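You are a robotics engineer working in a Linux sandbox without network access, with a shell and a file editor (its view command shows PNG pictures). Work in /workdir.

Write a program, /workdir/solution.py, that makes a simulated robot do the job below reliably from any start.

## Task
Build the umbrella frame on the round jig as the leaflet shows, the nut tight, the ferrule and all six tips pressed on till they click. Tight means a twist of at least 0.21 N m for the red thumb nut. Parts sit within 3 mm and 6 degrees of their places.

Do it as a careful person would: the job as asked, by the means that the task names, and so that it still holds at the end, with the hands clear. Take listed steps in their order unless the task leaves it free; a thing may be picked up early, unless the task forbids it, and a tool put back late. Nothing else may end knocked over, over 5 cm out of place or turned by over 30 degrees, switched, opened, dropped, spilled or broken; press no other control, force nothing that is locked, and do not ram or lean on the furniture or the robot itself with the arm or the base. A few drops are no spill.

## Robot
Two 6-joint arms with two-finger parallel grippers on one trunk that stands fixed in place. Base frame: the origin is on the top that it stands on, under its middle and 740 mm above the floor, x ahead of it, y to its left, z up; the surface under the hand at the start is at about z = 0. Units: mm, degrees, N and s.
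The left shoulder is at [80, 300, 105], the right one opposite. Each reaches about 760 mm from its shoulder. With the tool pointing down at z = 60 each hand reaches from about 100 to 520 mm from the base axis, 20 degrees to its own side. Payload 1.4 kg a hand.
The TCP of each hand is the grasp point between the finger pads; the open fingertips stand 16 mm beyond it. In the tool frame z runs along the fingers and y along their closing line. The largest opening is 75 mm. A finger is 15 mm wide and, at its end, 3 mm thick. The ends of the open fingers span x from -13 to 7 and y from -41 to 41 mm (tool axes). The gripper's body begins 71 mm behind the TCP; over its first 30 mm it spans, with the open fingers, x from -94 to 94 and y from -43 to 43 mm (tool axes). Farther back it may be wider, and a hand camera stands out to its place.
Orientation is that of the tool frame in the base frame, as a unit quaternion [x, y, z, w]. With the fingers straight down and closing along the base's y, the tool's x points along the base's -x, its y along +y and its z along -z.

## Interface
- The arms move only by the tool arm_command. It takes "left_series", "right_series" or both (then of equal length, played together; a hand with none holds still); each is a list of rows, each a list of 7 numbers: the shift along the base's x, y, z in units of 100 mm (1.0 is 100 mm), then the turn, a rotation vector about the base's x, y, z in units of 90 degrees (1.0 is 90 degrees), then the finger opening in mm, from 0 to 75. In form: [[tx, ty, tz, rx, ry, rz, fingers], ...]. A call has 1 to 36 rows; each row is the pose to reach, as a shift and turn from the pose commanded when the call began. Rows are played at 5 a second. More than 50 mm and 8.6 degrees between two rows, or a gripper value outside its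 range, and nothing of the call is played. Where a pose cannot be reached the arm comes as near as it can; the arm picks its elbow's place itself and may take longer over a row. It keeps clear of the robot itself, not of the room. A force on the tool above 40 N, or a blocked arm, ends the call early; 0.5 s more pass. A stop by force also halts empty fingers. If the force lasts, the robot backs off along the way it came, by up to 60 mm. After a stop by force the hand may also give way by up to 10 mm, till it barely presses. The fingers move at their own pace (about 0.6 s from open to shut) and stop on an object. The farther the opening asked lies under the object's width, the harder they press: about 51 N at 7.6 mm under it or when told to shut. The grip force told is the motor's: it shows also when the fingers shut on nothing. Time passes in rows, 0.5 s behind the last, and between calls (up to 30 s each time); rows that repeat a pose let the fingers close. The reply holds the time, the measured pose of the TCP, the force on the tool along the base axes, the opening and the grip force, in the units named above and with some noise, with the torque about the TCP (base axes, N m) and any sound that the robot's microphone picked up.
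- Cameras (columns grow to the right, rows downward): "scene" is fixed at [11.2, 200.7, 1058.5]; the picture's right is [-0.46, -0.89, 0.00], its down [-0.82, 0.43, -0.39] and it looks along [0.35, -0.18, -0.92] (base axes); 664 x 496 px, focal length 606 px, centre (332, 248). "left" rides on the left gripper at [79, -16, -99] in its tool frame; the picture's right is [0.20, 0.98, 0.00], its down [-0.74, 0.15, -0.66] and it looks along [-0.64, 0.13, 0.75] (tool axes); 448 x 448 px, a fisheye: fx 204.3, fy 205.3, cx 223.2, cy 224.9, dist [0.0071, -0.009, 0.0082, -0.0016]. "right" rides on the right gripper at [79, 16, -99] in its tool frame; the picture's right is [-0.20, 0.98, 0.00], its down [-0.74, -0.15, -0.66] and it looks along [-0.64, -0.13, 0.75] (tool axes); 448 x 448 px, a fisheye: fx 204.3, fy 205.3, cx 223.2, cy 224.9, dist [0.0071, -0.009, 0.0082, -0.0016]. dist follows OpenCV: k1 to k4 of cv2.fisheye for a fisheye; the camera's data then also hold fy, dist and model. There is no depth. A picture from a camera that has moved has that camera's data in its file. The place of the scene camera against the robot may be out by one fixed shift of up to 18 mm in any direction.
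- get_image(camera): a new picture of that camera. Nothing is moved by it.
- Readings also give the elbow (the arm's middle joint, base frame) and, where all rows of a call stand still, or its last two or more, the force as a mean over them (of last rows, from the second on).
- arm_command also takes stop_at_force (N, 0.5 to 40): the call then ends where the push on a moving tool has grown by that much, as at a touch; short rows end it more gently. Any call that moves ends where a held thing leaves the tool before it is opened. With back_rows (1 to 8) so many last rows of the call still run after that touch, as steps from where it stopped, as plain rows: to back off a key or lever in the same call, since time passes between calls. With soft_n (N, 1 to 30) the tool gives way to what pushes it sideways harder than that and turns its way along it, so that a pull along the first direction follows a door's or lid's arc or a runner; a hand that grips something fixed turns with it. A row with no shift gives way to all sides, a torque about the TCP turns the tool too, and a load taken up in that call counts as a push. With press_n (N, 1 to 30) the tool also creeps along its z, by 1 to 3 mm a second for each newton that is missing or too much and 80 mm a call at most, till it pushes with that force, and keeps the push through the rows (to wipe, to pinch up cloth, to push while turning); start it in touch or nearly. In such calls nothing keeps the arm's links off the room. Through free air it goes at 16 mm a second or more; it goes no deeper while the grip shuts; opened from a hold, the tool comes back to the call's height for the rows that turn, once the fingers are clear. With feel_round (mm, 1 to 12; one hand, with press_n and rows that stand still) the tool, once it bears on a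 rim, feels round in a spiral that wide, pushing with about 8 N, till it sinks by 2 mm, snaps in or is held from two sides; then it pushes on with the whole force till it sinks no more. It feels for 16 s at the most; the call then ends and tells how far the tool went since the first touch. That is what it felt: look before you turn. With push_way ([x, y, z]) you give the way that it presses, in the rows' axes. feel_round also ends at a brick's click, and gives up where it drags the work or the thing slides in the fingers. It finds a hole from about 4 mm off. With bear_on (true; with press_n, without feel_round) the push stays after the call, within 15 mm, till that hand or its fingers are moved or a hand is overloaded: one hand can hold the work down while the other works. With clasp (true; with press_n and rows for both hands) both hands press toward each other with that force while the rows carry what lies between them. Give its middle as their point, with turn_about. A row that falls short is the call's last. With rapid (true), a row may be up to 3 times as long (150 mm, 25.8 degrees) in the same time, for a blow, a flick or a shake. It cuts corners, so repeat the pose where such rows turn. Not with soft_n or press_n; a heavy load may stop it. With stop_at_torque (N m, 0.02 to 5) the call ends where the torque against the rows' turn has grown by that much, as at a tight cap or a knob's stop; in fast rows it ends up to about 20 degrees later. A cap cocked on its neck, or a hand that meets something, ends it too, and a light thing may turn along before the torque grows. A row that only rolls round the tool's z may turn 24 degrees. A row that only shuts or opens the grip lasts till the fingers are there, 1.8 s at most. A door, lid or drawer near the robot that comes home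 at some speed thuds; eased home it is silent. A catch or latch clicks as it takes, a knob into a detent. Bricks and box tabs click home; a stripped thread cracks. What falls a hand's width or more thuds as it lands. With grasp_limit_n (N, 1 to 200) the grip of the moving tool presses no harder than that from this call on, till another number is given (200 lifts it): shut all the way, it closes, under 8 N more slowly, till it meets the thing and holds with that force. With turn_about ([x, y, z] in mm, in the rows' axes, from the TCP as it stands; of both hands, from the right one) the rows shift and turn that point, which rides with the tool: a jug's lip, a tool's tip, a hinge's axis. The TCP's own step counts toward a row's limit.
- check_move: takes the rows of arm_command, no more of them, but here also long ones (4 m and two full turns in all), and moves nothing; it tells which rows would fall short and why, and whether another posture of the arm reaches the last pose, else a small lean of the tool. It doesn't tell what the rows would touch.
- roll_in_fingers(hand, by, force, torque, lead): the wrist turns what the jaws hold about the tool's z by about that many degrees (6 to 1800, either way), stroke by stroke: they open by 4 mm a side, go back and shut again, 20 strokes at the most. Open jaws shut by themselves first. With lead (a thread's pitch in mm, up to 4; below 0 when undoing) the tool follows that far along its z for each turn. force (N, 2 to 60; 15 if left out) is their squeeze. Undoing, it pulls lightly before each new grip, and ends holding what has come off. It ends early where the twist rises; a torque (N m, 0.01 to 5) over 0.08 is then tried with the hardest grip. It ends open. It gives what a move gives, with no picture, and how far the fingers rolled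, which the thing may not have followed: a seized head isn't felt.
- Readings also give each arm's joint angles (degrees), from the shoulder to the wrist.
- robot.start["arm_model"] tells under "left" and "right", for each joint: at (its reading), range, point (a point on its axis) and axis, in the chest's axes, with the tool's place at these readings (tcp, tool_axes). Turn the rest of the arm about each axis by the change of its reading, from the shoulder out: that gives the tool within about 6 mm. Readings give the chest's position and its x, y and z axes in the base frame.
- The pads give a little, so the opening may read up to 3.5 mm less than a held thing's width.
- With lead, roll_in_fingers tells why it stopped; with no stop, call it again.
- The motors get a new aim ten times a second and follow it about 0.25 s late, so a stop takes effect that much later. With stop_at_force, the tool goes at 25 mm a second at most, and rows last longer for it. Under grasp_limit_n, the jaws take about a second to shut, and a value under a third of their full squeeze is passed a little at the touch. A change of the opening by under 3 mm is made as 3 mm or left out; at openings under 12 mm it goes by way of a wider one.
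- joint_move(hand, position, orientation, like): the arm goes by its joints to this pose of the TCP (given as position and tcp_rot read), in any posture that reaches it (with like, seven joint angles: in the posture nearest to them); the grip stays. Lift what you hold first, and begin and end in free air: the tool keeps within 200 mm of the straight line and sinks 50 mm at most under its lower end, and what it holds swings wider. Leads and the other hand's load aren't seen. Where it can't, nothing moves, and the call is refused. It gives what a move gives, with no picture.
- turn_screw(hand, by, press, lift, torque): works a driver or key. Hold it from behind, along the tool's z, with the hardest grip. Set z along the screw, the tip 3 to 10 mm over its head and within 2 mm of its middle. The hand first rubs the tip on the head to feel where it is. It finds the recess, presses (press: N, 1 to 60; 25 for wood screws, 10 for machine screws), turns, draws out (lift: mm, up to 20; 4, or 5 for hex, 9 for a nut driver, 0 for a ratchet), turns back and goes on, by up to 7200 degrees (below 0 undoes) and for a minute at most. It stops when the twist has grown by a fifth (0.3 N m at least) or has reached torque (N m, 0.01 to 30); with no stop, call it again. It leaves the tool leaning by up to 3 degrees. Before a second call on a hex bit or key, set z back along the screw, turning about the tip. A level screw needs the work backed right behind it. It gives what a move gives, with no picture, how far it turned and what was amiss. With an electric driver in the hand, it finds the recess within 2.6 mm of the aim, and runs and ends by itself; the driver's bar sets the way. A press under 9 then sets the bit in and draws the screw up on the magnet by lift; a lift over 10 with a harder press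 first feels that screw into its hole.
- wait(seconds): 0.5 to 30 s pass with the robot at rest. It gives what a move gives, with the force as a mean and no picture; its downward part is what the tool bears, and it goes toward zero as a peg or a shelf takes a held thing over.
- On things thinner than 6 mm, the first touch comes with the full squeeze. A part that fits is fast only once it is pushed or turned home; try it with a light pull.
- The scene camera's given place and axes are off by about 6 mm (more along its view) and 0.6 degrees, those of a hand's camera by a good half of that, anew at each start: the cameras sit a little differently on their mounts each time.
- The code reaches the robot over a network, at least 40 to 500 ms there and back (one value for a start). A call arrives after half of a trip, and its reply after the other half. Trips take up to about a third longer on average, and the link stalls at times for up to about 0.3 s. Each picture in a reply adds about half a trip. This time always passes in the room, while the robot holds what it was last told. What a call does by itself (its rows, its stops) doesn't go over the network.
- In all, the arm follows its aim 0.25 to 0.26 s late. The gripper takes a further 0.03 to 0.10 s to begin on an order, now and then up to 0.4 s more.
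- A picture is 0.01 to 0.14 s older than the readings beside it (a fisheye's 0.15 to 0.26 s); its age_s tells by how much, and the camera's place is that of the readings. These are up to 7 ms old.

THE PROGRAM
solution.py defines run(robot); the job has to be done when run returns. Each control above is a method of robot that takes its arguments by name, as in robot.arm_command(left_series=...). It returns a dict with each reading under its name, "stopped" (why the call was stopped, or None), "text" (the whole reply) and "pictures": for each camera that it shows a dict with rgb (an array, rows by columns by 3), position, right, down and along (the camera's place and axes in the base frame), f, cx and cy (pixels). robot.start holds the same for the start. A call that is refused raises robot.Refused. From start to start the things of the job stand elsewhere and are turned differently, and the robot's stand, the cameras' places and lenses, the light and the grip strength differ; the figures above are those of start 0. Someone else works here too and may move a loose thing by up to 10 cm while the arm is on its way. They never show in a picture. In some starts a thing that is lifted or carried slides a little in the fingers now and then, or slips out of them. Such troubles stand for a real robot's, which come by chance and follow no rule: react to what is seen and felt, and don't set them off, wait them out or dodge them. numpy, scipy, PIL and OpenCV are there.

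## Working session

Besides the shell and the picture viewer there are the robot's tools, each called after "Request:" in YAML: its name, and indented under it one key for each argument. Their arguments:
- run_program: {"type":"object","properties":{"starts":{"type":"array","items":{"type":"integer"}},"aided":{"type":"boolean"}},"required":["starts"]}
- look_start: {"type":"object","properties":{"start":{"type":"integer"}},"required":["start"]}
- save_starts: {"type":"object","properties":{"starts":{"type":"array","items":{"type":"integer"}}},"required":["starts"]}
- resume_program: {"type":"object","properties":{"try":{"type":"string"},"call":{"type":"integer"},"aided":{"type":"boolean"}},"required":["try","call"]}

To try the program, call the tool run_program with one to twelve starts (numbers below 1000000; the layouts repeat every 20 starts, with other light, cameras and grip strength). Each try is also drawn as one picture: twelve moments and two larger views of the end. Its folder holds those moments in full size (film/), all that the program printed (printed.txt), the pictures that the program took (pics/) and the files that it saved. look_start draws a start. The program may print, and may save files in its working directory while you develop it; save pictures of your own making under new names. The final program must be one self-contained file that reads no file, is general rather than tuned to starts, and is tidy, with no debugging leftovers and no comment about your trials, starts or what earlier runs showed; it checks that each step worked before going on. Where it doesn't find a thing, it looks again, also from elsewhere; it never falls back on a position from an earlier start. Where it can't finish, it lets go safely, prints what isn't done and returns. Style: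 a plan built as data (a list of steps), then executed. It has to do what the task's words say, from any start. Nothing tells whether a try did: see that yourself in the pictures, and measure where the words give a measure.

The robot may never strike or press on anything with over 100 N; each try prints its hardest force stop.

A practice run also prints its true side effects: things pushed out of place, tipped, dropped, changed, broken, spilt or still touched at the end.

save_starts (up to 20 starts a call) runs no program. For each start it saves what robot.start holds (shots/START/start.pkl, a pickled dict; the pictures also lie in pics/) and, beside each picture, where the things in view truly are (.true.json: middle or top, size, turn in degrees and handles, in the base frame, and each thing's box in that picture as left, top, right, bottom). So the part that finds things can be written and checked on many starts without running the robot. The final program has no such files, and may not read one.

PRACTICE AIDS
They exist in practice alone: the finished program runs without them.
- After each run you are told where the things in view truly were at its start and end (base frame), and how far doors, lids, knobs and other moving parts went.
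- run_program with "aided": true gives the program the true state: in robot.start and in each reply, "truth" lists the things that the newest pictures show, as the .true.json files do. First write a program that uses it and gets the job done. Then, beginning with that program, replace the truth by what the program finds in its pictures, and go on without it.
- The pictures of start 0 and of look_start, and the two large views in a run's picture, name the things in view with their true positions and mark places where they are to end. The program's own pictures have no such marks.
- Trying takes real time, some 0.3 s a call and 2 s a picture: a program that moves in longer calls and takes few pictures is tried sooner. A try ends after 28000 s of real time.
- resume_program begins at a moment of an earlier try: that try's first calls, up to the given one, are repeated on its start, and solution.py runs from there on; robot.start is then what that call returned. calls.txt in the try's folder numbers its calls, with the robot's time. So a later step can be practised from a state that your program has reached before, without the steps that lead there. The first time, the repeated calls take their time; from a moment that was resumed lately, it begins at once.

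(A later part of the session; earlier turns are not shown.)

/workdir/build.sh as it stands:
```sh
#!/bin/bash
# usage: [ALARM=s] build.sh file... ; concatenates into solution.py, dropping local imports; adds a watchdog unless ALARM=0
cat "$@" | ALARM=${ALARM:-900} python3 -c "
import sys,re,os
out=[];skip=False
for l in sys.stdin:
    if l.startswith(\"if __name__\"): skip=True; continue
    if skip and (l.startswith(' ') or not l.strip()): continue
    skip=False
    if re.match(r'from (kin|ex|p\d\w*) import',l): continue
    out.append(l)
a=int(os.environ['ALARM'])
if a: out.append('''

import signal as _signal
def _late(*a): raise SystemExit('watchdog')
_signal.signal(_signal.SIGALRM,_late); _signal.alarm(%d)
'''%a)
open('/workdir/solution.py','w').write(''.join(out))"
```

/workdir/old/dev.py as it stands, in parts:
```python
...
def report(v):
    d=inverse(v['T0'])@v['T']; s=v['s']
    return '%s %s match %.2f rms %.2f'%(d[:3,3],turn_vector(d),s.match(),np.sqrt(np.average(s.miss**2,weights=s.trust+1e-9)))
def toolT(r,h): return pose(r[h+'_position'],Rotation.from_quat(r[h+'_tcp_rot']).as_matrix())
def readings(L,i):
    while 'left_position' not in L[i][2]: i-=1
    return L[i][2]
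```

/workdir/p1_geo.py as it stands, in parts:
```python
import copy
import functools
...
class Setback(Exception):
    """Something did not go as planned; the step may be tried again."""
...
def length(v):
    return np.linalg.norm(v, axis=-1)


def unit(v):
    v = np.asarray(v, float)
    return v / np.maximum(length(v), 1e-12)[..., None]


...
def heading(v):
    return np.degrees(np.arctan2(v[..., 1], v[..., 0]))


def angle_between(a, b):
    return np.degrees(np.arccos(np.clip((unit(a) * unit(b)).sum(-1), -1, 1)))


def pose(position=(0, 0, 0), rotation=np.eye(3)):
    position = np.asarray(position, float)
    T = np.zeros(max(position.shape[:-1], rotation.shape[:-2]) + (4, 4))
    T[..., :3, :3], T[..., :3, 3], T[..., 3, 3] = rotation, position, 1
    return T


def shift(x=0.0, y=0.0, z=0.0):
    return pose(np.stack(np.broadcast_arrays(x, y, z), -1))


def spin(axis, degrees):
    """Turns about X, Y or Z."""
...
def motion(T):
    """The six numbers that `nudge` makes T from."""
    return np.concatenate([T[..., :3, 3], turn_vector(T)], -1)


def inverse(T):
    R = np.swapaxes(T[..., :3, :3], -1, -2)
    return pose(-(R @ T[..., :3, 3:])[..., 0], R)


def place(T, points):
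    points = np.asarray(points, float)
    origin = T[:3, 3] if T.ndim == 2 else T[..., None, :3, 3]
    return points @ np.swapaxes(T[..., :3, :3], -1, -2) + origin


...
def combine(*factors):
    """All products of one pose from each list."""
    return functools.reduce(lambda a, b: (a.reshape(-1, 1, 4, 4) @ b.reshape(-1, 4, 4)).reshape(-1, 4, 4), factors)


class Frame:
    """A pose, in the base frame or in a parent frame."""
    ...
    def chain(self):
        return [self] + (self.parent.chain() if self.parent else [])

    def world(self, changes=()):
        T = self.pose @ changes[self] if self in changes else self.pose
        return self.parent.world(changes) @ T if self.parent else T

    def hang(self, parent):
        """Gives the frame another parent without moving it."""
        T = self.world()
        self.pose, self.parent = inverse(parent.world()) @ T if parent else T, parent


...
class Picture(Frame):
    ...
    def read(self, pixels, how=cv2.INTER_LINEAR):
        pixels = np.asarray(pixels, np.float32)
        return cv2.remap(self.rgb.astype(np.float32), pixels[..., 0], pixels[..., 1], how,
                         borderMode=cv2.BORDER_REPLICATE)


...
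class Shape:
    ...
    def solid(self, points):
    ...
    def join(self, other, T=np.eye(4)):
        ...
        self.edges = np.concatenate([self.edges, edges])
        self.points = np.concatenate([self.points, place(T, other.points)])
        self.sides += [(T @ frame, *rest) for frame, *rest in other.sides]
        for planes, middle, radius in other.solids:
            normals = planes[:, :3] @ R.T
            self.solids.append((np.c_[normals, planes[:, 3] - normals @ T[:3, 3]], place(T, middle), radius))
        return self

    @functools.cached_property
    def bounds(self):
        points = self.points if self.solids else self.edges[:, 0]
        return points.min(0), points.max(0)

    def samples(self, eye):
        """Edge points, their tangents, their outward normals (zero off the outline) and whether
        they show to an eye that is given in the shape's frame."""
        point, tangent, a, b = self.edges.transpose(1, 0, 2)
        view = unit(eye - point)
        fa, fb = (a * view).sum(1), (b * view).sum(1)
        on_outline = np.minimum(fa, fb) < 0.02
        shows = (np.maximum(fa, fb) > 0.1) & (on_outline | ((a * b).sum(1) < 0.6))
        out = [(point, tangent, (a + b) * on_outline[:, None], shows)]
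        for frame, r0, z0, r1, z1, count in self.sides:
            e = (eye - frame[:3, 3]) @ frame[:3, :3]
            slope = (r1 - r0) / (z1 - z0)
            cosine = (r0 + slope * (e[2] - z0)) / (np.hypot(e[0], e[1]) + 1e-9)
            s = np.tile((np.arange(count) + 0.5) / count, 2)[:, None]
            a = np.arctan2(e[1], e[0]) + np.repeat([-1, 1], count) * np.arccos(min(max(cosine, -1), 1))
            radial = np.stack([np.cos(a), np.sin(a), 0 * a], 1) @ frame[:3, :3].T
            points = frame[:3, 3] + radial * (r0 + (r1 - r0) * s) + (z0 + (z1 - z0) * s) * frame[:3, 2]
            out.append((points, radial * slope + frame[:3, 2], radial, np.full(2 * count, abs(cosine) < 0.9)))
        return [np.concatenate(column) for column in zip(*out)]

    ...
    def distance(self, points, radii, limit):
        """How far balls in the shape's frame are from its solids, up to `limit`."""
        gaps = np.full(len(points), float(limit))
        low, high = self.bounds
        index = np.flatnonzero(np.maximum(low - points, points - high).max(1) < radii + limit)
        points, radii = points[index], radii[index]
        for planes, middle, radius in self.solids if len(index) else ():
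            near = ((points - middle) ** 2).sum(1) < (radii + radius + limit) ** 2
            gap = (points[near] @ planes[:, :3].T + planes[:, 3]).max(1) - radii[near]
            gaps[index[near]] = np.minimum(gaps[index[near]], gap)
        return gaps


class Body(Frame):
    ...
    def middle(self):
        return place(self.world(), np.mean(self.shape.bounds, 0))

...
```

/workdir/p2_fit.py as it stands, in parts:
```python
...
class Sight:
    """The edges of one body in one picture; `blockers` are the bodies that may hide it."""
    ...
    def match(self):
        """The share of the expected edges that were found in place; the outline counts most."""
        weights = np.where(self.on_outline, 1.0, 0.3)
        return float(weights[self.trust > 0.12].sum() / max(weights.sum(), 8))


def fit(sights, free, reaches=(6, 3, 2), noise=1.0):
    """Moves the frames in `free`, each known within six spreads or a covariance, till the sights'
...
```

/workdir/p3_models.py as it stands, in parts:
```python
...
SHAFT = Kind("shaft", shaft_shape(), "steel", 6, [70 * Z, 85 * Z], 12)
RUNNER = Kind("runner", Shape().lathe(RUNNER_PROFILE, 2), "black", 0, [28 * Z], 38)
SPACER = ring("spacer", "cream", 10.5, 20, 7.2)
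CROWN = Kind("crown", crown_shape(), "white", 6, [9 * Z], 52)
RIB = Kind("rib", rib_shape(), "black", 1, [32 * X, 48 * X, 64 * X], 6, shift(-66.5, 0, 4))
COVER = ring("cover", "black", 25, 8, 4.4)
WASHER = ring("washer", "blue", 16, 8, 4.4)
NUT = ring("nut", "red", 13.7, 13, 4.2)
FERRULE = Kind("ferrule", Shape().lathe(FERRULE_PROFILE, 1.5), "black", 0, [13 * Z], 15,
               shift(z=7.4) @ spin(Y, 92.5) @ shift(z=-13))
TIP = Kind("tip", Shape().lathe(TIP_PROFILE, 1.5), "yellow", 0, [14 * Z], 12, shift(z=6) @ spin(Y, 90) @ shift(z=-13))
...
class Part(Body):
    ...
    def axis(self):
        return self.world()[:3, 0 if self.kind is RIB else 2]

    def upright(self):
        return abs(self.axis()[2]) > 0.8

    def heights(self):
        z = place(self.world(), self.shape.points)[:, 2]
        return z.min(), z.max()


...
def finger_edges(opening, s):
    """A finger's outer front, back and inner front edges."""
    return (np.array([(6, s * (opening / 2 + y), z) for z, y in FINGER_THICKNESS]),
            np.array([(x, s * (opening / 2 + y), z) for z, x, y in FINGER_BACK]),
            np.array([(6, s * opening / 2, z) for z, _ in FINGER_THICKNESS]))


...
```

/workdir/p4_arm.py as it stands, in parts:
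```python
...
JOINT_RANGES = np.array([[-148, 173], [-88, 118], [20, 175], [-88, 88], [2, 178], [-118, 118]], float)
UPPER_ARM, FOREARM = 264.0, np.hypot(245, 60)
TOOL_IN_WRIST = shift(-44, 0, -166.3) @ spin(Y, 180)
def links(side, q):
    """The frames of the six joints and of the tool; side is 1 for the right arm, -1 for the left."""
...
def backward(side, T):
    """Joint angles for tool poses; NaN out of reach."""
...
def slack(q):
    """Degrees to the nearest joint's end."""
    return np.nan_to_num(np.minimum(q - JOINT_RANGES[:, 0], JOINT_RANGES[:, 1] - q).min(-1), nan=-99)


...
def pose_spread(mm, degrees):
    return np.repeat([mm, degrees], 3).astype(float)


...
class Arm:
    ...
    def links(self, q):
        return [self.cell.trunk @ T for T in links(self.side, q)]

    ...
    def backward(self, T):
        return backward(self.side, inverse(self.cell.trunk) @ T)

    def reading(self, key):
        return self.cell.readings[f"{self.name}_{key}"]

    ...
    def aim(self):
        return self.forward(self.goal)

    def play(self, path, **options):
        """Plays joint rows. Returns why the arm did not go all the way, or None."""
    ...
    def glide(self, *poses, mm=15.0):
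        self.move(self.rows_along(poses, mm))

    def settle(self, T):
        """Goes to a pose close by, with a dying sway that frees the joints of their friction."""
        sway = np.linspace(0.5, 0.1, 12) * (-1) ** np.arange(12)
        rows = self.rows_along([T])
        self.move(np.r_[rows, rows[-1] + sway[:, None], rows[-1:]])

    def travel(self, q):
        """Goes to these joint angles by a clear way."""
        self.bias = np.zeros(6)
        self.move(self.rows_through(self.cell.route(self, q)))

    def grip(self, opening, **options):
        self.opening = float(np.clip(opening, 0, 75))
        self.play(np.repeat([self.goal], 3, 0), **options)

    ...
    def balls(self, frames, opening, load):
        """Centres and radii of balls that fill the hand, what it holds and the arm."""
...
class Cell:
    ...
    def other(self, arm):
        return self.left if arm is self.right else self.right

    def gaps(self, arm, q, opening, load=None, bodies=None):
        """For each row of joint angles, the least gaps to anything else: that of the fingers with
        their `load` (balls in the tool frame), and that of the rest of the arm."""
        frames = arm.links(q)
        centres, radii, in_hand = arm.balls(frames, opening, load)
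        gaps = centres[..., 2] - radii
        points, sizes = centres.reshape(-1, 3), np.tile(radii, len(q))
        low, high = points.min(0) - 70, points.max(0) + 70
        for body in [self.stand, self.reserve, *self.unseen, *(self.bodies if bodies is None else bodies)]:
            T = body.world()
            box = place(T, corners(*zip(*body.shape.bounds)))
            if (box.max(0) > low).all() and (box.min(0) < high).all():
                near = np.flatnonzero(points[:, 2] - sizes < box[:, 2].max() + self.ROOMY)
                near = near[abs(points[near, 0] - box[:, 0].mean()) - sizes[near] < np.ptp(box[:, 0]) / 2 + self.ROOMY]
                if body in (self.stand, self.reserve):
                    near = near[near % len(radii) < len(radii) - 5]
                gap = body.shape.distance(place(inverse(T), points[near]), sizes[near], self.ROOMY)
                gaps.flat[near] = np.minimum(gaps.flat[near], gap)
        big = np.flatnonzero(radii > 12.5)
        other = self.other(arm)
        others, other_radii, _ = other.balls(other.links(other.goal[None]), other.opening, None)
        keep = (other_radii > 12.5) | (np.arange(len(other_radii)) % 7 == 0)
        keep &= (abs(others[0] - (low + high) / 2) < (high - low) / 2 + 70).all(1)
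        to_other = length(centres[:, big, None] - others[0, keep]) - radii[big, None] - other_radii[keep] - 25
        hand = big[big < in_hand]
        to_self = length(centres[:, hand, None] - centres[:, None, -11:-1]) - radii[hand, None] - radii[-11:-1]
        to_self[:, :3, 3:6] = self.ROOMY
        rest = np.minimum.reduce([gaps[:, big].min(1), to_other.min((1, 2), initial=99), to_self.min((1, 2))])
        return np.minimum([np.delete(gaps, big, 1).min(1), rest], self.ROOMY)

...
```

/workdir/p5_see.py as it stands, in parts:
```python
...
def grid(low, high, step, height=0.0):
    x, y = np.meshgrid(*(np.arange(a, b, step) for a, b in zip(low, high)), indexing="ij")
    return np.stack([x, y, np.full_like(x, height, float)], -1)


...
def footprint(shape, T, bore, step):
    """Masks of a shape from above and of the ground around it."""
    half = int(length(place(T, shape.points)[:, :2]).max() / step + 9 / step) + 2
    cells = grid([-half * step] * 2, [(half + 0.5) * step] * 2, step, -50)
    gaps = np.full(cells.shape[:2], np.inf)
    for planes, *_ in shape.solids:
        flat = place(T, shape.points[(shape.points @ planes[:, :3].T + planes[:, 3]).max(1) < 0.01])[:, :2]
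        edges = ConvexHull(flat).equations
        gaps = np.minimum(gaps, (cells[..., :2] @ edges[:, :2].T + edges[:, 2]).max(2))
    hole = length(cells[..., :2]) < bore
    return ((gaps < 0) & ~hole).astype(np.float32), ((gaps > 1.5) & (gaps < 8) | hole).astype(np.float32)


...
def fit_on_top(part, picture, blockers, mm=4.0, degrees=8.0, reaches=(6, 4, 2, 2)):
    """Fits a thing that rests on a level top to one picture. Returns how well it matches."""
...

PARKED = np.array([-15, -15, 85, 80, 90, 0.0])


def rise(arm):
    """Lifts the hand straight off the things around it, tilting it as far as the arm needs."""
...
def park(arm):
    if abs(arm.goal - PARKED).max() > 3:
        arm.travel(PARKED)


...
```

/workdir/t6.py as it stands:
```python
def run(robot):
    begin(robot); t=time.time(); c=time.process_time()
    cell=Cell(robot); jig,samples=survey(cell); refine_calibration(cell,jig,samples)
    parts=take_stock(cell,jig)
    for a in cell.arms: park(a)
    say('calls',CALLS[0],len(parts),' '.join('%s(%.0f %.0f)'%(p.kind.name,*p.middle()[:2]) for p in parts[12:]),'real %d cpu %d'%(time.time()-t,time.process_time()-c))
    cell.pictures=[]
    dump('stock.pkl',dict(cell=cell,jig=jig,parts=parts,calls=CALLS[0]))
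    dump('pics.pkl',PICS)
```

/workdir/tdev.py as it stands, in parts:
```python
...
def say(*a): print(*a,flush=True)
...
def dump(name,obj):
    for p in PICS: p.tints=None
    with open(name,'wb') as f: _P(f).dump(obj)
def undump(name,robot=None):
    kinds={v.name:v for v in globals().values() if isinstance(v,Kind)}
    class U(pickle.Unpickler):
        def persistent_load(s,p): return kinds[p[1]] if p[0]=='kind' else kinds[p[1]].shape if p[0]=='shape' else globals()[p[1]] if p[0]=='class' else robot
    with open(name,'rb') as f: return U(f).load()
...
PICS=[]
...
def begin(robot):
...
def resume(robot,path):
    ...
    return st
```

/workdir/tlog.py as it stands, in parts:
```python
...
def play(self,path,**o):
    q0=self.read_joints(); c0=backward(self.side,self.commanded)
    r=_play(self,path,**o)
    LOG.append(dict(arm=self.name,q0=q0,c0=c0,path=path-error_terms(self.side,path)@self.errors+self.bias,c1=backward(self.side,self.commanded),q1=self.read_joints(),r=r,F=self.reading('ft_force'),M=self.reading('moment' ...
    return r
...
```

```bash
cd /workdir && python3 - <<'E'
s=open('p4_arm.py').read()
s=s.replace('''    def gaps(self, arm, q, opening, load=None, bodies=None):
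        """For each row of joint angles, the least gaps to anything else: that of the fingers with
        their `load` (balls in the tool frame), and that of the rest of the arm."""''','''    def gaps(self, arm, q, opening, load=None, bodies=None):
        """For each row of joint angles, the least gaps to anything else: that of the fingers with their
        `load` (balls in the tool frame), and that of the rest of the arm. With `bodies`, it is for a later
        scene: those bodies, and the other arm parked."""''')
s=s.replace("other.balls(other.links(other.goal[None]), other.opening, None)","other.balls(other.links((other.goal if bodies is None else PARKED)[None]), 75, None)")
s=s.replace("UPPER_ARM, FOREARM =","PARKED = np.array([-15, -15, 85, 80, 90, 0.0])\nUPPER_ARM, FOREARM =")
open('p4_arm.py','w').write(s)
s=open('p5_see.py').read()
s=s.replace('''PARKED = np.array([-15, -15, 85, 80, 90, 0.0])


''','')
open('p5_see.py','w').write(s)
E
cat > p6_plan.py <<'E'
from p5_see import *


# ---------------------------------------------------------------- choosing grips

PAD = grid((-6, 2), (6.1, 16.1), 0.5).reshape(-1, 3)[:, [0, 2, 1]]
SPARE_OPENING = 12.0


def pinch(tilt, depth):
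    """The tool's pose about a point that it grips, tilted, with its fingers reaching `depth` below that point."""
    T = spin(Y, 180 - tilt)
    level = place(T, np.concatenate(finger_edges(0, 1)))[:, 2].min() + depth
    pad = place(T, PAD)
    return shift(-pad[np.argsort(abs(pad[:, 2] - level))[:20], 0].mean(), 0, -level) @ T


def grips(part):
    """Poses of the tool on the part as it rests now, in the part's frame, and what each costs."""
    T, poses, costs = part.world(), [], []
    yaws = [heading(T[:, 0]) + 90] if part.upright() else heading(part.axis()) + np.array([0, 180])
    for rank, point in enumerate(place(T, part.kind.holds)):
        for yaw, tilt in itertools.product(yaws, np.arange(-42, 73, 6)):
            depth = min(point[2] - part.heights()[0] - 1.5, 7)
            poses.append(inverse(T) @ pose(point) @ spin(Z, yaw) @ pinch(tilt, depth))
            costs.append((tilt / 35) ** 2 + 0.3 * rank)
    return np.array(poses), np.array(costs)


class Berth:
    """Where a part is taken from or brought to: its pose, the turns that leave it the same there,
    and the straight way that leads out."""

    def __init__(self, kind, pose, turns, way):
        self.kind, self.pose, self.turns, self.way = kind, pose, turns, way

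    @classmethod
    def on_top(cls, part):
        rise = 30 + max(0, part.heights()[1] - place(part.world(), part.kind.holds)[:, 2].min())
        return cls(part.kind, part.world(), part.kind.turns if part.upright() else np.eye(4)[None], rise * Z)

    def costs(self, cell, arm, holds, bodies):
        """For each hold, the cost of the best turn and that turn. It is infinite where none is clear and in reach."""
        tools = combine(self.pose, self.turns, holds)
        shares = np.linspace(0, 1, 2 + int(length(self.way) / 28))
        q = arm.backward(pose(shares[:, None] * self.way)[:, None] @ tools)
        room = slack(q).min(0)
        cost = (np.maximum(22 - room, 0) / 10) ** 2 + (length(tools[:, :3, 3] - arm.shoulder) / 500) ** 2
        cost += (q[0, :, 5] / 110) ** 2 + ((q[0, :, 4] - 90) / 70) ** 2
        cost = np.where((room > 4) & (abs(np.diff(q, axis=0)).max((0, 2)) < 30), cost, np.inf)
        cost = cost.reshape(len(self.turns), -1)
        bodies, pending = [*bodies, Part(self.kind, self.pose)], np.isfinite(cost)
        while True:
            best = cost.argmin(0) * len(holds) + np.arange(len(holds))
            index = best[pending.flat[best]]
            if not len(index):
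                return cost.flat[best], self.turns[best // len(holds)]
            gaps = cell.gaps(arm, q[:, index].reshape(-1, 6), self.kind.width + SPARE_OPENING, bodies=bodies)
            fingers, rest = gaps.reshape(2, len(shares), -1).min(1)
            cost.flat[index] += np.where((fingers > 0.7) & (rest > 4), (np.maximum(14 - rest, 0) / 6) ** 2, np.inf)
            pending.flat[index] = False


Carry = collections.namedtuple("Carry", "cost arm hold take_turn put_turn")


def best_carry(cell, part, berth, arms=None):
    """The best way to bring the part to the berth in one go."""
    holds, costs = grips(part)
    bodies = [body for body in cell.bodies if body is not part]
    carries = [Carry(np.inf, None, None, None, None)]
    for arm in arms or cell.arms:
        take, take_turns = Berth.on_top(part).costs(cell, arm, holds, bodies)
        able = np.flatnonzero(np.isfinite(take))
        if len(able):
            put, put_turns = berth.costs(cell, arm, holds[able], bodies)
            carries += [Carry(costs[i] + take[i] + cost, arm, holds[i], take_turns[i], turn)
                        for i, cost, turn in zip(able, put, put_turns)]
    return min(carries, key=lambda carry: carry.cost)
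E
sed -i 's/^import copy$/import collections\nimport copy/' p1_geo.py
cat > dv.py <<'E'
"""loads all modules and the dev tail into one namespace"""
import os,re,sys,glob
os.environ['OMP_NUM_THREADS']='1'
from dev import save,crop,draw,rms,truth,plot,Fake
for _f in sorted(glob.glob('/workdir/p[0-9]_*.py'))+['/workdir/tdev.py']:
    exec(compile(re.sub(r'(?m)^from p\d\w* import \*$','',open(_f).read()),_f,'exec'),globals())
cv2.setNumThreads(1)
def got(run,name='stock.pkl'): return undump(glob.glob(f'/workdir/runs/{run}*/{name}')[0])
E
cat > q1.py <<'E'
from dv import *
st=got(sys.argv[1]); cell,jig,parts=st['cell'],st['jig'],st['parts']
J=jig.pose
seats=[(SHAFT,shift(z=15.2),Z*45),(RUNNER,shift(z=46.2),Z*130),(SPACER,shift(z=78.2),Z*98),(CROWN,shift(z=98.2),Z*78)]+[(RIB,spin(Z,60*k)@shift(15.5,0,109),Z*30) for k in range(6)]+[(COVER,shift(z=114.2),Z*60),(WASHER,shift(z=122.2),Z*52),(NUT,shift(z=154),Z*20),(FERRULE,shift(z=143),Z*30)]+[(TIP,spin(Z,60*k)@shift(135.5,0,109)@spin(Y,90),spin(Z,60*k)[:3,0]*30) for k in range(6)]
for kind,seat,way in seats:
    t=time.time(); b=Berth(kind,J@seat,kind.turns,J[:3,:3]@way)
    cs=[(best_carry(cell,p,b),p) for p in parts if p.kind is kind]
    c,p=min(cs,key=lambda e:e[0].cost)
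    if np.isfinite(c.cost):
        A=p.pose@c.take_turn@c.hold; B=b.pose@c.put_turn@c.hold
        print(kind.name,'%.1f'%c.cost,c.arm.name,'n ok',sum(np.isfinite(x.cost) for x,_ in cs),c.arm.backward(A).round(),c.arm.backward(B).round(),'tilt %.0f %.0f'%(angle_between(A[:3,2],-Z),angle_between(B[:3,2],-Z)),c.hold[:3,3].round(),'%.1fs'%(time.time()-t))
    else: print(kind.name,'none','%.1fs'%(time.time()-t))
    p.pose=b.pose; parts.remove(p)
E
python3 q1.py 017_start0
```

```text
shaft 2.5 left n ok 1 [-8. 13. 99. 40. 85. -9.] [ 48.  23.  84.  44.  83. -10.] tilt 30 30 [ 0. -6. 95.] 0.0s
runner 4.5 left n ok 1 [-15.  32.  94.  13.  90.  -0.] [ 47.  15. 106.  19.  81.  -9.] tilt 42 42 [ 0. -7. 37.] 0.1s
spacer 3.0 right n ok 1 [ 78.  33.  90.  24.  73. -22.] [ 36.   5. 111.  32.  75. -20.] tilt 36 36 [ 0. -7. 21.] 0.2s
crown 1.8 left n ok 1 [ 23. -20. 149.  22.  94.   7.] [ 48.  23.  82.  46.  83. -10.] tilt 30 30 [ 0. -6. 19.] 0.0s
rib 2.8 right n ok 5 [ 10.  24.  96.  58. 108.  81.] [39. 31. 67. 65. 92.  9.] tilt 18 18 [29.  0. 15.] 0.3s
rib 4.2 right n ok 4 [ 12.  41.  70.  66. 114.  82.] [ 43.  28.  72.  64.  72. -44.] tilt 24 24 [45.  0. 14.] 0.2s
rib 4.7 right n ok 3 [-10.  21. 107.  62.  75.  60.] [ 61.  22.  85.  74. 107. -89.] tilt 18 18 [35. -0. 15.] 0.2s
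rib 2.6 right n ok 2 [   8.   18.  105.   60.   78. -101.] [41. 14. 89. 66. 92. 11.] tilt 12 12 [35. -0. 14.] 0.1s
rib 4.7 right n ok 1 [   8.   35.   80.   69.   72. -101.] [ 32.  16.  87.  68.  74. -56.] tilt 18 18 [35.  0. 15.] 0.1s
rib 6.9 right n ok 1 [ 15.  52.  54.  72. 126.  85.] [ 38.  24.  80.  63. 123.  64.] tilt 36 36 [58.  0. 14.] 0.0s
cover 2.6 right n ok 1 [ 76.  -3. 141.   5. 110.  25.] [ 38.  -2. 114.  28.  85.  -5.] tilt 42 42 [-0. -7. 17.] 0.2s
washer none 0.2s
nut 7.6 left n ok 1 [ 17.  20. 119.  41.  60.  92.] [ 34.  27.  73.  71.  61. 112.] tilt 30 30 [-0.  6. 18.] 0.4s
ferrule none 0.0s
tip none 0.3s
tip none 0.1s
tip none 0.1s
tip none 0.1s
tip none 0.1s
tip none 0.0s
```

```bash
cd /workdir && python3 - <<'E'
s=open('p6_plan.py').read()
s=s.replace("shares = np.linspace(0, 1, 2 + int(length(self.way) / 28))","shares = np.linspace(3 / length(self.way), 1, 2 + int(length(self.way) / 28))")
s=s.replace("(fingers > 0.7) & (rest > 4)","(fingers > 2) & (rest > 5)")
open('p6_plan.py','w').write(s)
E
python3 q1.py 017_start0 | tail -11; cat > q2.py <<'E'
from dv import *
st=got(sys.argv[1]); cell,jig,parts=st['cell'],st['jig'],st['parts']
print(motion(jig.pose))
for p in parts:
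    H,c=grips(p); B=[b for b in cell.bodies if b is not p]
    print(p.kind.name,p.middle(),'low %.1f'%p.heights()[0],[ ''.join('#' if np.isfinite(x) else '.' for x in Berth.on_top(p).costs(cell,a,H,B)[0][:40]) for a in cell.arms])
E
python3 q2.py 017_start0
```

```text
rib 6.9 right n ok 1 [ 15.  52.  54.  72. 126.  85.] [ 38.  24.  80.  63. 123.  64.] tilt 36 36 [58.  0. 14.] 0.0s
cover 2.6 right n ok 1 [ 76.  -3. 141.   5. 110.  25.] [ 38.  -2. 114.  28.  85.  -5.] tilt 42 42 [-0. -7. 17.] 0.2s
washer none 0.2s
nut 6.6 left n ok 1 [ 15.  22. 120.  39.  54.  90.] [  67.   32.   67.   76.  125. -100.] tilt 36 36 [-0.  7. 18.] 0.4s
ferrule none 0.1s
tip none 0.2s
tip none 0.1s
tip none 0.1s
tip none 0.1s
tip none 0.1s
tip none 0.0s
[358.01 -48.43   0.     0.     0.    30.19]
rib [ 402.81 -288.73   19.99] low 16.0 ['........................................', '..#####.....................#####.......']
rib [ 439.67 -279.56   19.84] low 15.8 ['........................................', '..###########..#............#####.......']
rib [ 366.43 -299.22   19.96] low 15.9 ['...............#........................', '.#######....................####........']
rib [ 473.48 -261.4    19.99] low 16.0 ['........................................', '...#####...................######.......']
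rib [ 510.55 -252.2    19.69] low 15.6 ['........................................', '.....######................####.........']
rib [ 547.47 -242.68   19.71] low 15.7 ['........................................', '............##..........##..............']
tip [464.68 203.31  15.89] low 10.1 ['........................................', '........................................']
tip [468.45 302.54  15.93] low 10.1 ['........................................', '........................................']
tip [467.28 269.42  15.88] low 10.1 ['........................................', '........................................']
tip [465.76 236.35  15.91] low 10.1 ['........................................', '........................................']
tip [461.16 137.9   15.92] low 10.1 ['..............##........................', '...............#........................']
tip [463.3  170.26  15.91] low 10.1 ['..............##........................', '........................................']
shaft [469.49 347.52  80.66] low 10.1 ['##..........#.#######..........#########', '........................................']
washer [ 479.12 -113.65    3.77] low -0.2 ['....................', '....###.#...........']
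nut [330.17  83.46   6.47] low -0.0 ['..##..#......###....', '........#...........']
crown [284.71 211.43   8.17] low 0.2 ['################....', '............####....']
spacer [135.94 198.76   9.91] low -0.1 ['########............', '.##.........####....']
cover [181.46  13.86   3.64] low -0.4 ['################....', '..##############....']
runner [567.6  438.06  15.44] low -0.6 ['######....#######...', '....................']
ferrule [ 273.14 -292.55    7.3 ] low 0.2 ['........................................', '####...................#############....']
```

```bash
cd /workdir && cat > q3.py <<'E'
from dv import *
st=got(sys.argv[1]); cell,jig,parts=st['cell'],st['jig'],st['parts']
p=parts[9]; H,c=grips(p); a=cell.left; print(p.pose)
for i in (5,7,9,11,27):
    T=shift(z=3)@p.pose@H[i]; q=a.backward(T)[None]; print(T[:3,3],q,slack(q))
    for b in cell.bodies:
        g=cell.gaps(a,q,24,bodies=[b]).ravel()
        if g[0]<14 or g[1]<20: print('   ',getattr(getattr(b,'kind',0),'name','-'),g)
E
python3 q3.py 017_start0 | head -50
```

```text
[[ -0.     0.07   1.   452.8 ]
 [  0.     1.    -0.07 237.26]
 [ -1.    -0.    -0.    15.91]
 [  0.     0.     0.     1.  ]]
[469.61 236.08  31.51] [[ 8.06 65.11 31.61 96.23 88.91  3.91]] [-8.23]
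    - [ 1.29 -4.88]
    tip rack [ 4.52 20.  ]
    tip [ 1.07 20.  ]
    tip [ 1.28 20.  ]
    tip [ 0.11 20.  ]
[467.06 236.26  30.61] [[ 8.38 45.42 64.91 70.65 89.74  4.36]] [17.35]
    - [14.57 19.05]
    tip rack [ 4.38 20.  ]
    tip [ 1.45 20.  ]
    tip [ 0.96 20.  ]
    tip [ 0.5 20. ]
[463.91 236.48  31.51] [[ 8.78 32.07 85.81 51.14 90.72  4.71]] [36.86]
    tip rack [ 4.65 20.  ]
    tip [ 2.31 20.  ]
    tip [ 1.34 20.  ]
    tip [ 1.35 20.  ]
[461.64 236.64  31.67] [[  9.25  21.35 103.16  32.56  91.87   4.9 ]] [55.44]
    tip rack [ 4.85 20.  ]
    tip [ 1.4 20. ]
    tip [ 1.53 20.  ]
    tip [ 1.22 20.  ]
[466.46 236.31  30.61] [[   9.42   25.     97.56   58.41   89.72 -174.59]] [-56.59]
    tip rack [ 4.38 20.  ]
    tip [ 5.47 20.  ]
    tip [ 4.53 20.  ]
    tip [ 3.3 20. ]
```

```bash
cd /workdir && python3 - <<'E'
s=open('p1_geo.py').read()
s=s.replace('''    def samples(self, eye):''','''    @functools.cached_property
    def corners(self):
        """The corner points of each solid."""
        return [self.points[(self.points @ planes[:, :3].T + planes[:, 3]).max(1) < 0.01] for planes, *_ in self.solids]

    @functools.cached_property
    def bevelled(self):
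        """The solids with further planes that touch their edges, for truer distances."""
        ways = np.array([unit(way) for way in itertools.product((-1, 0, 1), repeat=3) if 1 <= way.count(0) <= 2])
        return [(np.r_[planes, np.c_[ways, -(points @ ways.T).max(0)]], middle, radius)
                for (planes, middle, radius), points in zip(self.solids, self.corners)]

    def samples(self, eye):''')
s=s.replace("for planes, middle, radius in self.solids if len(index) else ():","for planes, middle, radius in self.bevelled if len(index) else ():")
open('p1_geo.py','w').write(s)
s=open('p5_see.py').read()
s=s.replace('''    for planes, *_ in shape.solids:
        flat = place(T, shape.points[(shape.points @ planes[:, :3].T + planes[:, 3]).max(1) < 0.01])[:, :2]
        edges = ConvexHull(flat).equations''','''    for points in shape.corners:
        edges = ConvexHull(place(T, points)[:, :2]).equations''')
open('p5_see.py','w').write(s)
E
python3 q1.py 017_start0; python3 q2.py 017_start0 | tail -9
```

```text
shaft 2.2 left n ok 1 [ -8.  13. 101.  36.  85.  -9.] [ 48.  23.  87.  41.  83. -10.] tilt 30 30 [ 0. -6. 80.] 0.0s
runner 3.4 left n ok 1 [-15.  32.  94.  13.  90.  -0.] [ 47.  15. 106.  19.  81.  -9.] tilt 42 42 [ 0. -7. 37.] 0.1s
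spacer 2.9 right n ok 1 [ 78.  33.  90.  24.  73. -22.] [ 39.   3. 113.  29.  86.  -5.] tilt 36 36 [ 0. -7. 21.] 0.2s
crown 1.8 left n ok 1 [ 23. -20. 149.  22.  94.   7.] [ 48.  23.  82.  46.  83. -10.] tilt 30 30 [ 0. -6. 19.] 0.0s
rib 2.5 right n ok 5 [ 13.  24.  97.  57. 114.  83.] [40. 24. 78. 55. 93.  9.] tilt 24 24 [28.  0. 14.] 0.3s
rib 4.2 right n ok 4 [ 12.  41.  70.  66. 114.  82.] [ 43.  28.  72.  64.  72. -44.] tilt 24 24 [45.  0. 14.] 0.2s
rib 4.7 right n ok 3 [-10.  21. 107.  62.  75.  60.] [ 61.  22.  85.  74. 107. -89.] tilt 18 18 [35. -0. 15.] 0.2s
rib 2.6 right n ok 2 [   8.   18.  105.   60.   78. -101.] [41. 14. 89. 66. 92. 11.] tilt 12 12 [35. -0. 14.] 0.1s
rib 4.7 right n ok 1 [   8.   35.   80.   69.   72. -101.] [ 32.  16.  87.  68.  74. -56.] tilt 18 18 [35.  0. 15.] 0.1s
rib 6.9 right n ok 1 [ 15.  52.  54.  72. 126.  85.] [ 38.  24.  80.  63. 123.  64.] tilt 36 36 [58.  0. 14.] 0.0s
cover 2.2 right n ok 1 [ 74.   0. 135.  13. 106.  25.] [ 39.   2. 106.  36.  86.  -5.] tilt 36 36 [-0. -6. 18.] 0.2s
washer none 0.2s
nut 6.6 left n ok 1 [ 15.  22. 120.  39.  54.  90.] [  67.   32.   67.   76.  125. -100.] tilt 36 36 [-0.  7. 18.] 0.4s
ferrule none 0.1s
tip 2.1 left n ok 6 [ 4. 38. 77. 60. 90.  0.] [24. 32. 74. 47. 78. 59.] tilt 6 31 [-12.   0.  13.] 0.3s
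tip 6.4 left n ok 5 [ 0. 45. 67. 70. 90. -4.] [ 51. -14. 163. -34. 138. 109.] tilt 0 75 [-12.   0.  14.] 0.1s
tip none 0.1s
tip 2.1 left n ok 3 [ 9. 38. 76. 60. 90.  5.] [ 74.  14.  97.  38.  90. -77.] tilt 6 31 [-12.  -0.  13.] 0.1s
tip 2.8 left n ok 1 [19. 24. 99. 34. 96. 14.] [ 70.  41.  66.  31. 117. -41.] tilt 24 50 [-13.   0.   9.] 0.1s
tip none 0.1s
tip [463.3  170.26  15.91] low 10.1 ['.......#########........................', '........................................']
shaft [469.49 347.52  80.66] low 10.1 ['##........###########..........#########', '........................................']
washer [ 479.12 -113.65    3.77] low -0.2 ['....................', '....#####...........']
nut [330.17  83.46   6.47] low -0.0 ['.###.##.....####....', '........#...........']
crown [284.71 211.43   8.17] low 0.2 ['################....', '............####....']
spacer [135.94 198.76   9.91] low -0.1 ['########............', '.##.........####....']
cover [181.46  13.86   3.64] low -0.4 ['################....', '..##############....']
runner [567.6  438.06  15.44] low -0.6 ['######....#######...', '....................']
ferrule [ 273.14 -292.55    7.3 ] low 0.2 ['........................................', '####...................#############....']
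```

```bash
cd /workdir && cat > p7_work.py <<'E'
from p6_plan import *


# ---------------------------------------------------------------- taking and setting down

IN_HAND = np.array([1.0, 0.3, 1.0, 0.5, 1.5, 0.5])
PLAY = {SHAFT: (0.2, 0.2, 0.2, 0.25, 0.25, 1.5), CROWN: (0.2, 0.2, 0.3, 0.3, 0.3, 1.5), RIB: (0.4, 0.4, 0.3, 0.5, 0.2, 1.5)}


def take(cell, part, carry):
    arm, kind = carry.arm, part.kind
    park(cell.other(arm))
    way, hold = pose(Berth.on_top(part).way), carry.take_turn @ carry.hold
    arm.opening = kind.width + SPARE_OPENING
    arm.travel(arm.backward(way @ part.pose @ hold))
    before = part.pose
    match = fit_on_top(part, arm.picture(), cell.bodies, 3, 3)
    say('take',kind.name,arm.name,'match %.2f'%match,motion(inverse(before)@part.pose).round(1))
    if match < 0.6:
        raise Setback(f"the {kind.name} is not where it was seen")
    arm.settle(way @ part.pose @ hold)
    arm.glide(part.pose @ hold, mm=6)
    miss = inverse(arm.hand.pose) @ part.pose @ hold
    arm.grip(0)
    say('  miss',motion(miss).round(1),'width',arm.width,arm.reading('grasp_force'),'F',arm.reading('ft_force'))
    if not -4.5 < arm.width - kind.width < 3:
        raise Setback(f"the grip on the {kind.name} failed")
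    cell.bodies.remove(part)
    arm.load, part.parent = part, arm.hand
    part.pose = part.expected = shift(miss[0, 3], 0, miss[2, 3]) @ inverse(carry.hold)
    arm.glide(way @ arm.aim(), mm=8)


def watch(cell, arm, base):
    """Measures the held part and the work in one picture. Returns how well each matches."""
    picture, part = arm.picture(), arm.load
    stance = Frame(shift(*part.pose[:3, :3] @ part.kind.holds[0] + part.pose[:3, 3]), arm.hand)
    part.pose = part.expected
    part.hang(stance)
    free = {stance: IN_HAND}
    for body in base.chain():
        body.pose = getattr(body, "expected", body.pose)
        free[body] = PLAY[body.kind] if body.parent else pose_spread(2, 0.4)
    blockers = [*picture.robot, *cell.bodies, part]
    sights = [Sight(picture, body, blockers) for body in (part, *base.chain())]
    fit(sights, free, (5, 3, 2, 1.5), 0.5)
    part.hang(arm.hand)
    picture.scene=[(b.shape,b.world()) for b in [s.body for s in sights]+[b for b in cell.bodies if b not in base.chain()]]; picture.n=len(sights)
    return [sight.match for sight in sights]


def line_up(cell, arm, base, goal):
    """Brings the held part to a pose in the base's frame."""
    part = arm.load
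    for _ in range(4):
        arm.settle(base.world() @ goal @ inverse(part.pose))
        matches = watch(cell, arm, base)
        miss = motion(inverse(base.world() @ goal) @ part.world())
        say('  line',CALLS[0],np.array(matches),'miss',miss,'inhand',motion(part.pose@inverse(part.expected))[[0,1,2,4]].round(1))
        if length(miss[:2]) < 0.4:
            break


def mount(cell, part, base, seat, mouth, clear):
    berth = Berth(part.kind, base.world() @ seat, part.kind.turns, (clear + 20) * Z)
    carry = best_carry(cell, part, berth)
    if carry.arm is None:
        raise Setback('no carry')
    arm = carry.arm
    take(cell, part, carry)
    seat = seat @ carry.put_turn
    at = lambda out: base.world() @ shift(z=out) @ seat @ inverse(part.pose)
    arm.travel(arm.backward(at(clear + 20)))
    say('  tilt %.0f'%angle_between(arm.aim()[:3,2],-Z),arm.goal.round())
    if clear > mouth:
        say('  first',np.array(watch(cell, arm, base)))
        arm.settle(at(clear + 8))
        arm.glide(at(mouth + 5), mm=5)
    line_up(cell, arm, base, shift(z=mouth + 5) @ seat)
    def state(t):
        say('  ',t,CALLS[0],motion(inverse(base.world() @ shift(z=mouth)@ seat) @ part.world()).round(1),'F',arm.reading('ft_force'),cell.sounds); cell.sounds.clear()
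        return (inverse(base.world() @ seat) @ part.world())[2,3]
    arm.glide(shift(z=-11) @ arm.aim(), mm=2)
    if state('down') > mouth - 3:
        watch(cell,arm,base); state('seen')
        arm.glide(shift(z=5) @ arm.aim(), mm=2)
        arm.play(np.repeat([arm.goal],5,0),press_n=8,feel_round=4,push_way=[0,0,-1]); say(cell.readings['text'][:400])
        if state('felt') > mouth - 3:
            watch(cell,arm,base); state('seen')
            raise Setback('stuck')
    arm.glide(at(-1), mm=3)
    state('home')
    arm.grip(part.kind.width + SPARE_OPENING)
    arm.load, part.parent, part.pose = None, base, seat
    part.expected = seat
    cell.bodies.append(part)
    arm.glide(shift(z=clear + 20) @ arm.aim(), mm=10)
E
cat > t7.py <<'E'
def run(robot):
    begin(robot); t=time.time()
    st=resume(robot,RESUME); cell,jig,parts=st['cell'],st['jig'],st['parts']
    one=lambda k:next(p for p in parts if p.kind is k)
    shaft=one(SHAFT)
    try:
        for kind,base,z,mouth,clear in ((SHAFT,jig,15.2,25,25),(RUNNER,shaft,31,68,110),(SPACER,shaft,63,36,78),(CROWN,shaft,83,16,58)):
            mount(cell,one(kind),base,shift(z=z),mouth,clear)
            if kind is SHAFT:
                shaft.pose=shaft.expected=shift(z=15.2)
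            dump(f'{kind.name}.pkl',dict(cell=cell,jig=jig,parts=parts,calls=CALLS[0])); say('calls',CALLS[0])
    except Setback as e: say('SETBACK',e)
    dump('pics.pkl',PICS); dump('log.pkl',LOG); say('real %d'%(time.time()-t))
E
cat > rb.sh <<'E'
#!/bin/bash
# rb.sh tail.py state.pkl : dev build for resuming
echo "RESUME='$(ls /workdir/runs/$2)'" > /tmp/res.py
ALARM=${ALARM:-900} ./build.sh p[0-9]_*.py tdev.py /tmp/res.py $1 && python3 -c "import solution"
E
chmod +x rb.sh; ./rb.sh t7.py 017_start0/stock.pkl; tail -3 runs/017_start0/calls.txt
```

```text
51 116.7 s arm_command
52 117.2 s get_image
53 122.1 s arm_command
```

Request:
resume_program:
  try: "017_start0"
  call: 53

```text
start 0: the program ran to its end; ended at 374 s after 90 calls; force stops 0; side effects: none; picture: runs/018_start0/film.png
truly, at the start (base frame, mm): umbrella shaft middle [473.0, 346.0, 81.0], turned -92.0 degrees; black runner middle [571.0, 433.0, 16.0], turned -175.0 degrees; cream spacer middle [139.0, 198.0, 10.0], turned 159.0 degrees; white crown middle [288.0, 211.0, 8.0], turned -165.0 degrees; black rib middle [367.0, -299.0, 20.0], turned 109.0 degrees; black rib middle [404.0, -290.0, 20.0], turned 109.0 degrees; black rib middle [441.0, -280.0, 20.0], turned 109.0 degrees; black rib middle [475.0, -262.0, 20.0], turned 109.0 degrees; black rib middle [512.0, -253.0, 20.0], turned 109.0 degrees; black rib middle [549.0, -244.0, 20.0], turned 109.0 degrees; black cover middle [184.0, 13.0, 4.0], turned -19.0 degrees; blue washer middle [481.0, -116.0, 4.0], turned -67.0 degrees; yellow tip middle [473.0, 301.0, 16.0], turned -92.0 degrees; yellow tip middle [471.0, 268.0, 16.0], turned -92.0 degrees; yellow tip middle [470.0, 235.0, 16.0], turned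 -92.0 degrees; yellow tip middle [469.0, 202.0, 16.0], turned -92.0 degrees
truly, at the end (base frame, mm): umbrella shaft middle [360.0, -50.0, 85.0], turned -150.0 degrees; black runner middle [360.0, -50.0, 62.0], turned 108.0 degrees; cream spacer middle [360.0, -51.0, 88.0], turned 100.0 degrees; white crown middle [360.0, -50.0, 106.0], turned 150.0 degrees; black rib middle [367.0, -299.0, 20.0], turned 109.0 degrees; black rib middle [404.0, -290.0, 20.0], turned 109.0 degrees; black rib middle [441.0, -280.0, 20.0], turned 109.0 degrees; black rib middle [475.0, -262.0, 20.0], turned 109.0 degrees; black rib middle [512.0, -253.0, 20.0], turned 109.0 degrees; black rib middle [549.0, -244.0, 20.0], turned 109.0 degrees; black cover middle [184.0, 13.0, 4.0], turned -19.0 degrees; blue washer middle [481.0, -116.0, 4.0], turned -67.0 degrees; yellow tip middle [472.0, 301.0, 16.0], turned -92.0 degrees; yellow tip middle [471.0, 268.0, 16.0], turned -92.0 degrees; yellow tip middle [470.0, 235.0, 16.0], turned -92.0 degrees; yellow tip middle [468.0, 202.0, 16.0], turned -92.0 degrees
87 0.57 0.9 ] miss [ 0.   -0.49 -1.32 -0.37 -0.13 -0.14] inhand [-0.4  0.1 -0.7  0.5]
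  line 88 [0.9  0.65 0.9 ] miss [-0.06 -0.51  1.17 -0.18 -0.06 -0.18] inhand [-0.4  0.2 -0.7  0.5]
  line 90 [0.82 0.56 0.89] miss [-0.65 -1.12 -4.35 -0.65  0.02  0.31] inhand [-0.6  0.2 -0.4  0.5]
   down 91 [-1.3  2.8 -2.8  0.4  0.2  0.4] F [0.6, -0.4, 1.2] []
   seen 92 [-1.2  2.5 -2.5  0.4  0.2  0.7] F [0.6, -0.4, 1.2] []
clock: 247.3
left_position: [358.1, -51.5, 89.4]
left_tcp_rot: [0.444, 0.808, -0.202, 0.329]
left_ft_force: [-1.0, 0.5, 3.0]
left_mean force: [-0.08, -0.34, 3.37]
left_moment: [0.09, 0.08, 0.04]
left_grip_width: 36.2
left_grasp_force: 50.5
left_joint angles: [46.9, 13.5, 0.0, 106.7, 15.0, 80.5, -6.7]
left_elbow: [116.0, 240.1, 361.9]
right_position: [298.8, -363.2, 274.4]
right_tcp_rot: [0.138, 0.
   felt 94 [ -2.2   3.7 -68.8   1.7   0.3   0.5] F [-1.0, 0.5, 3.0] []
   home 95 [ -1.9   3.  -69.1   0.9   0.3   0.2] F [-0.8, 0.0, 0.5] []
calls 97
take spacer right match 0.83 [ 0.7  1.8 -0.1  0.   0.   0. ]
  miss [ 2.2  0.1  2.6 -0.1  0.3  0.1] width 19.5 51.0 F [-0.1, -1.8, 1.1]
  tilt 36 [39.  3. 90. 52. 86. -4.]
  first [0.85 0.72 0.89]
  line 110 [0.76 0.7  0.88] miss [ 0.86  0.98 -1.16  0.02 -0.37  0.41] inhand [-1.5  0.1 -0.5  0.8]
  line 112 [0.87 0.62 0.89] miss [-0.66  0.38  0.49 -0.69  0.23 -0.13] inhand [-1.4  0.  -0.3  1.5]
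  line 114 [0.84 0.74 0.89] miss [ 0.    0.43 -0.16  0.2   0.12  0.04] inhand [-1.4  0.  -0.2  1. ]
  line 116 [0.76 0.73 0.85] miss [ 0.3  -0.43  0.82  0.05  0.01  0.18] inhand [-1.3  0.1 -0.5  0.9]
   down 117 [-0.3  0.1 -3.4  0.1 -0.   0.2] F [-0.2, -0.3, 0.6] []
   home 118 [  0.1   0.1 -34.8   0.1  -0.1   0. ] F [-0.7, 0.2, 0.7] []
calls 120
take crown left match 0.91 [ 0.3  1.4  0.3 -0.  -0.  -0.1]
  miss [-2.8 -3.  -0.2 -0.1 -1.3  0. ] width 51.4 50.9 F [-4.7, 2.3, 13.3]
  tilt 30 [ 47.  26.  61.  65.  83. -11.]
  first [0.94 0.86 0.89]
  line 133 [0.89 0.53 0.88] miss [  0.11  -2.48 -12.85  -1.68  -0.16  -0.26] inhand [ 1.2 -0.1  0.3 -0.6]
  line 135 [0.92 0.45 0.9 ] miss [  0.66  -2.39 -13.    -1.47  -0.23  -0.18] inhand [ 1.2 -0.1  0.3 -0.6]
  line 137 [0.94 0.39 0.89] miss [ -0.11  -2.51 -10.81  -0.87  -0.56  -0.34] inhand [ 1.2 -0.1  0.3 -0.8]
  line 139 [0.9  0.45 0.9 ] miss [ -0.13  -2.47 -11.54  -1.35  -0.39  -0.17] inhand [ 1.2 -0.1  0.3 -0.7]
   down 140 [ -0.3  -1.6 -15.5  -1.1  -0.4  -0.2] F [1.5, -1.5, 1.6] []
   home 141 [ -1.    0.1 -15.9   0.2  -0.2  -0.1] F [2.8, -4.4, 6.6] []
calls 143
real 185
```

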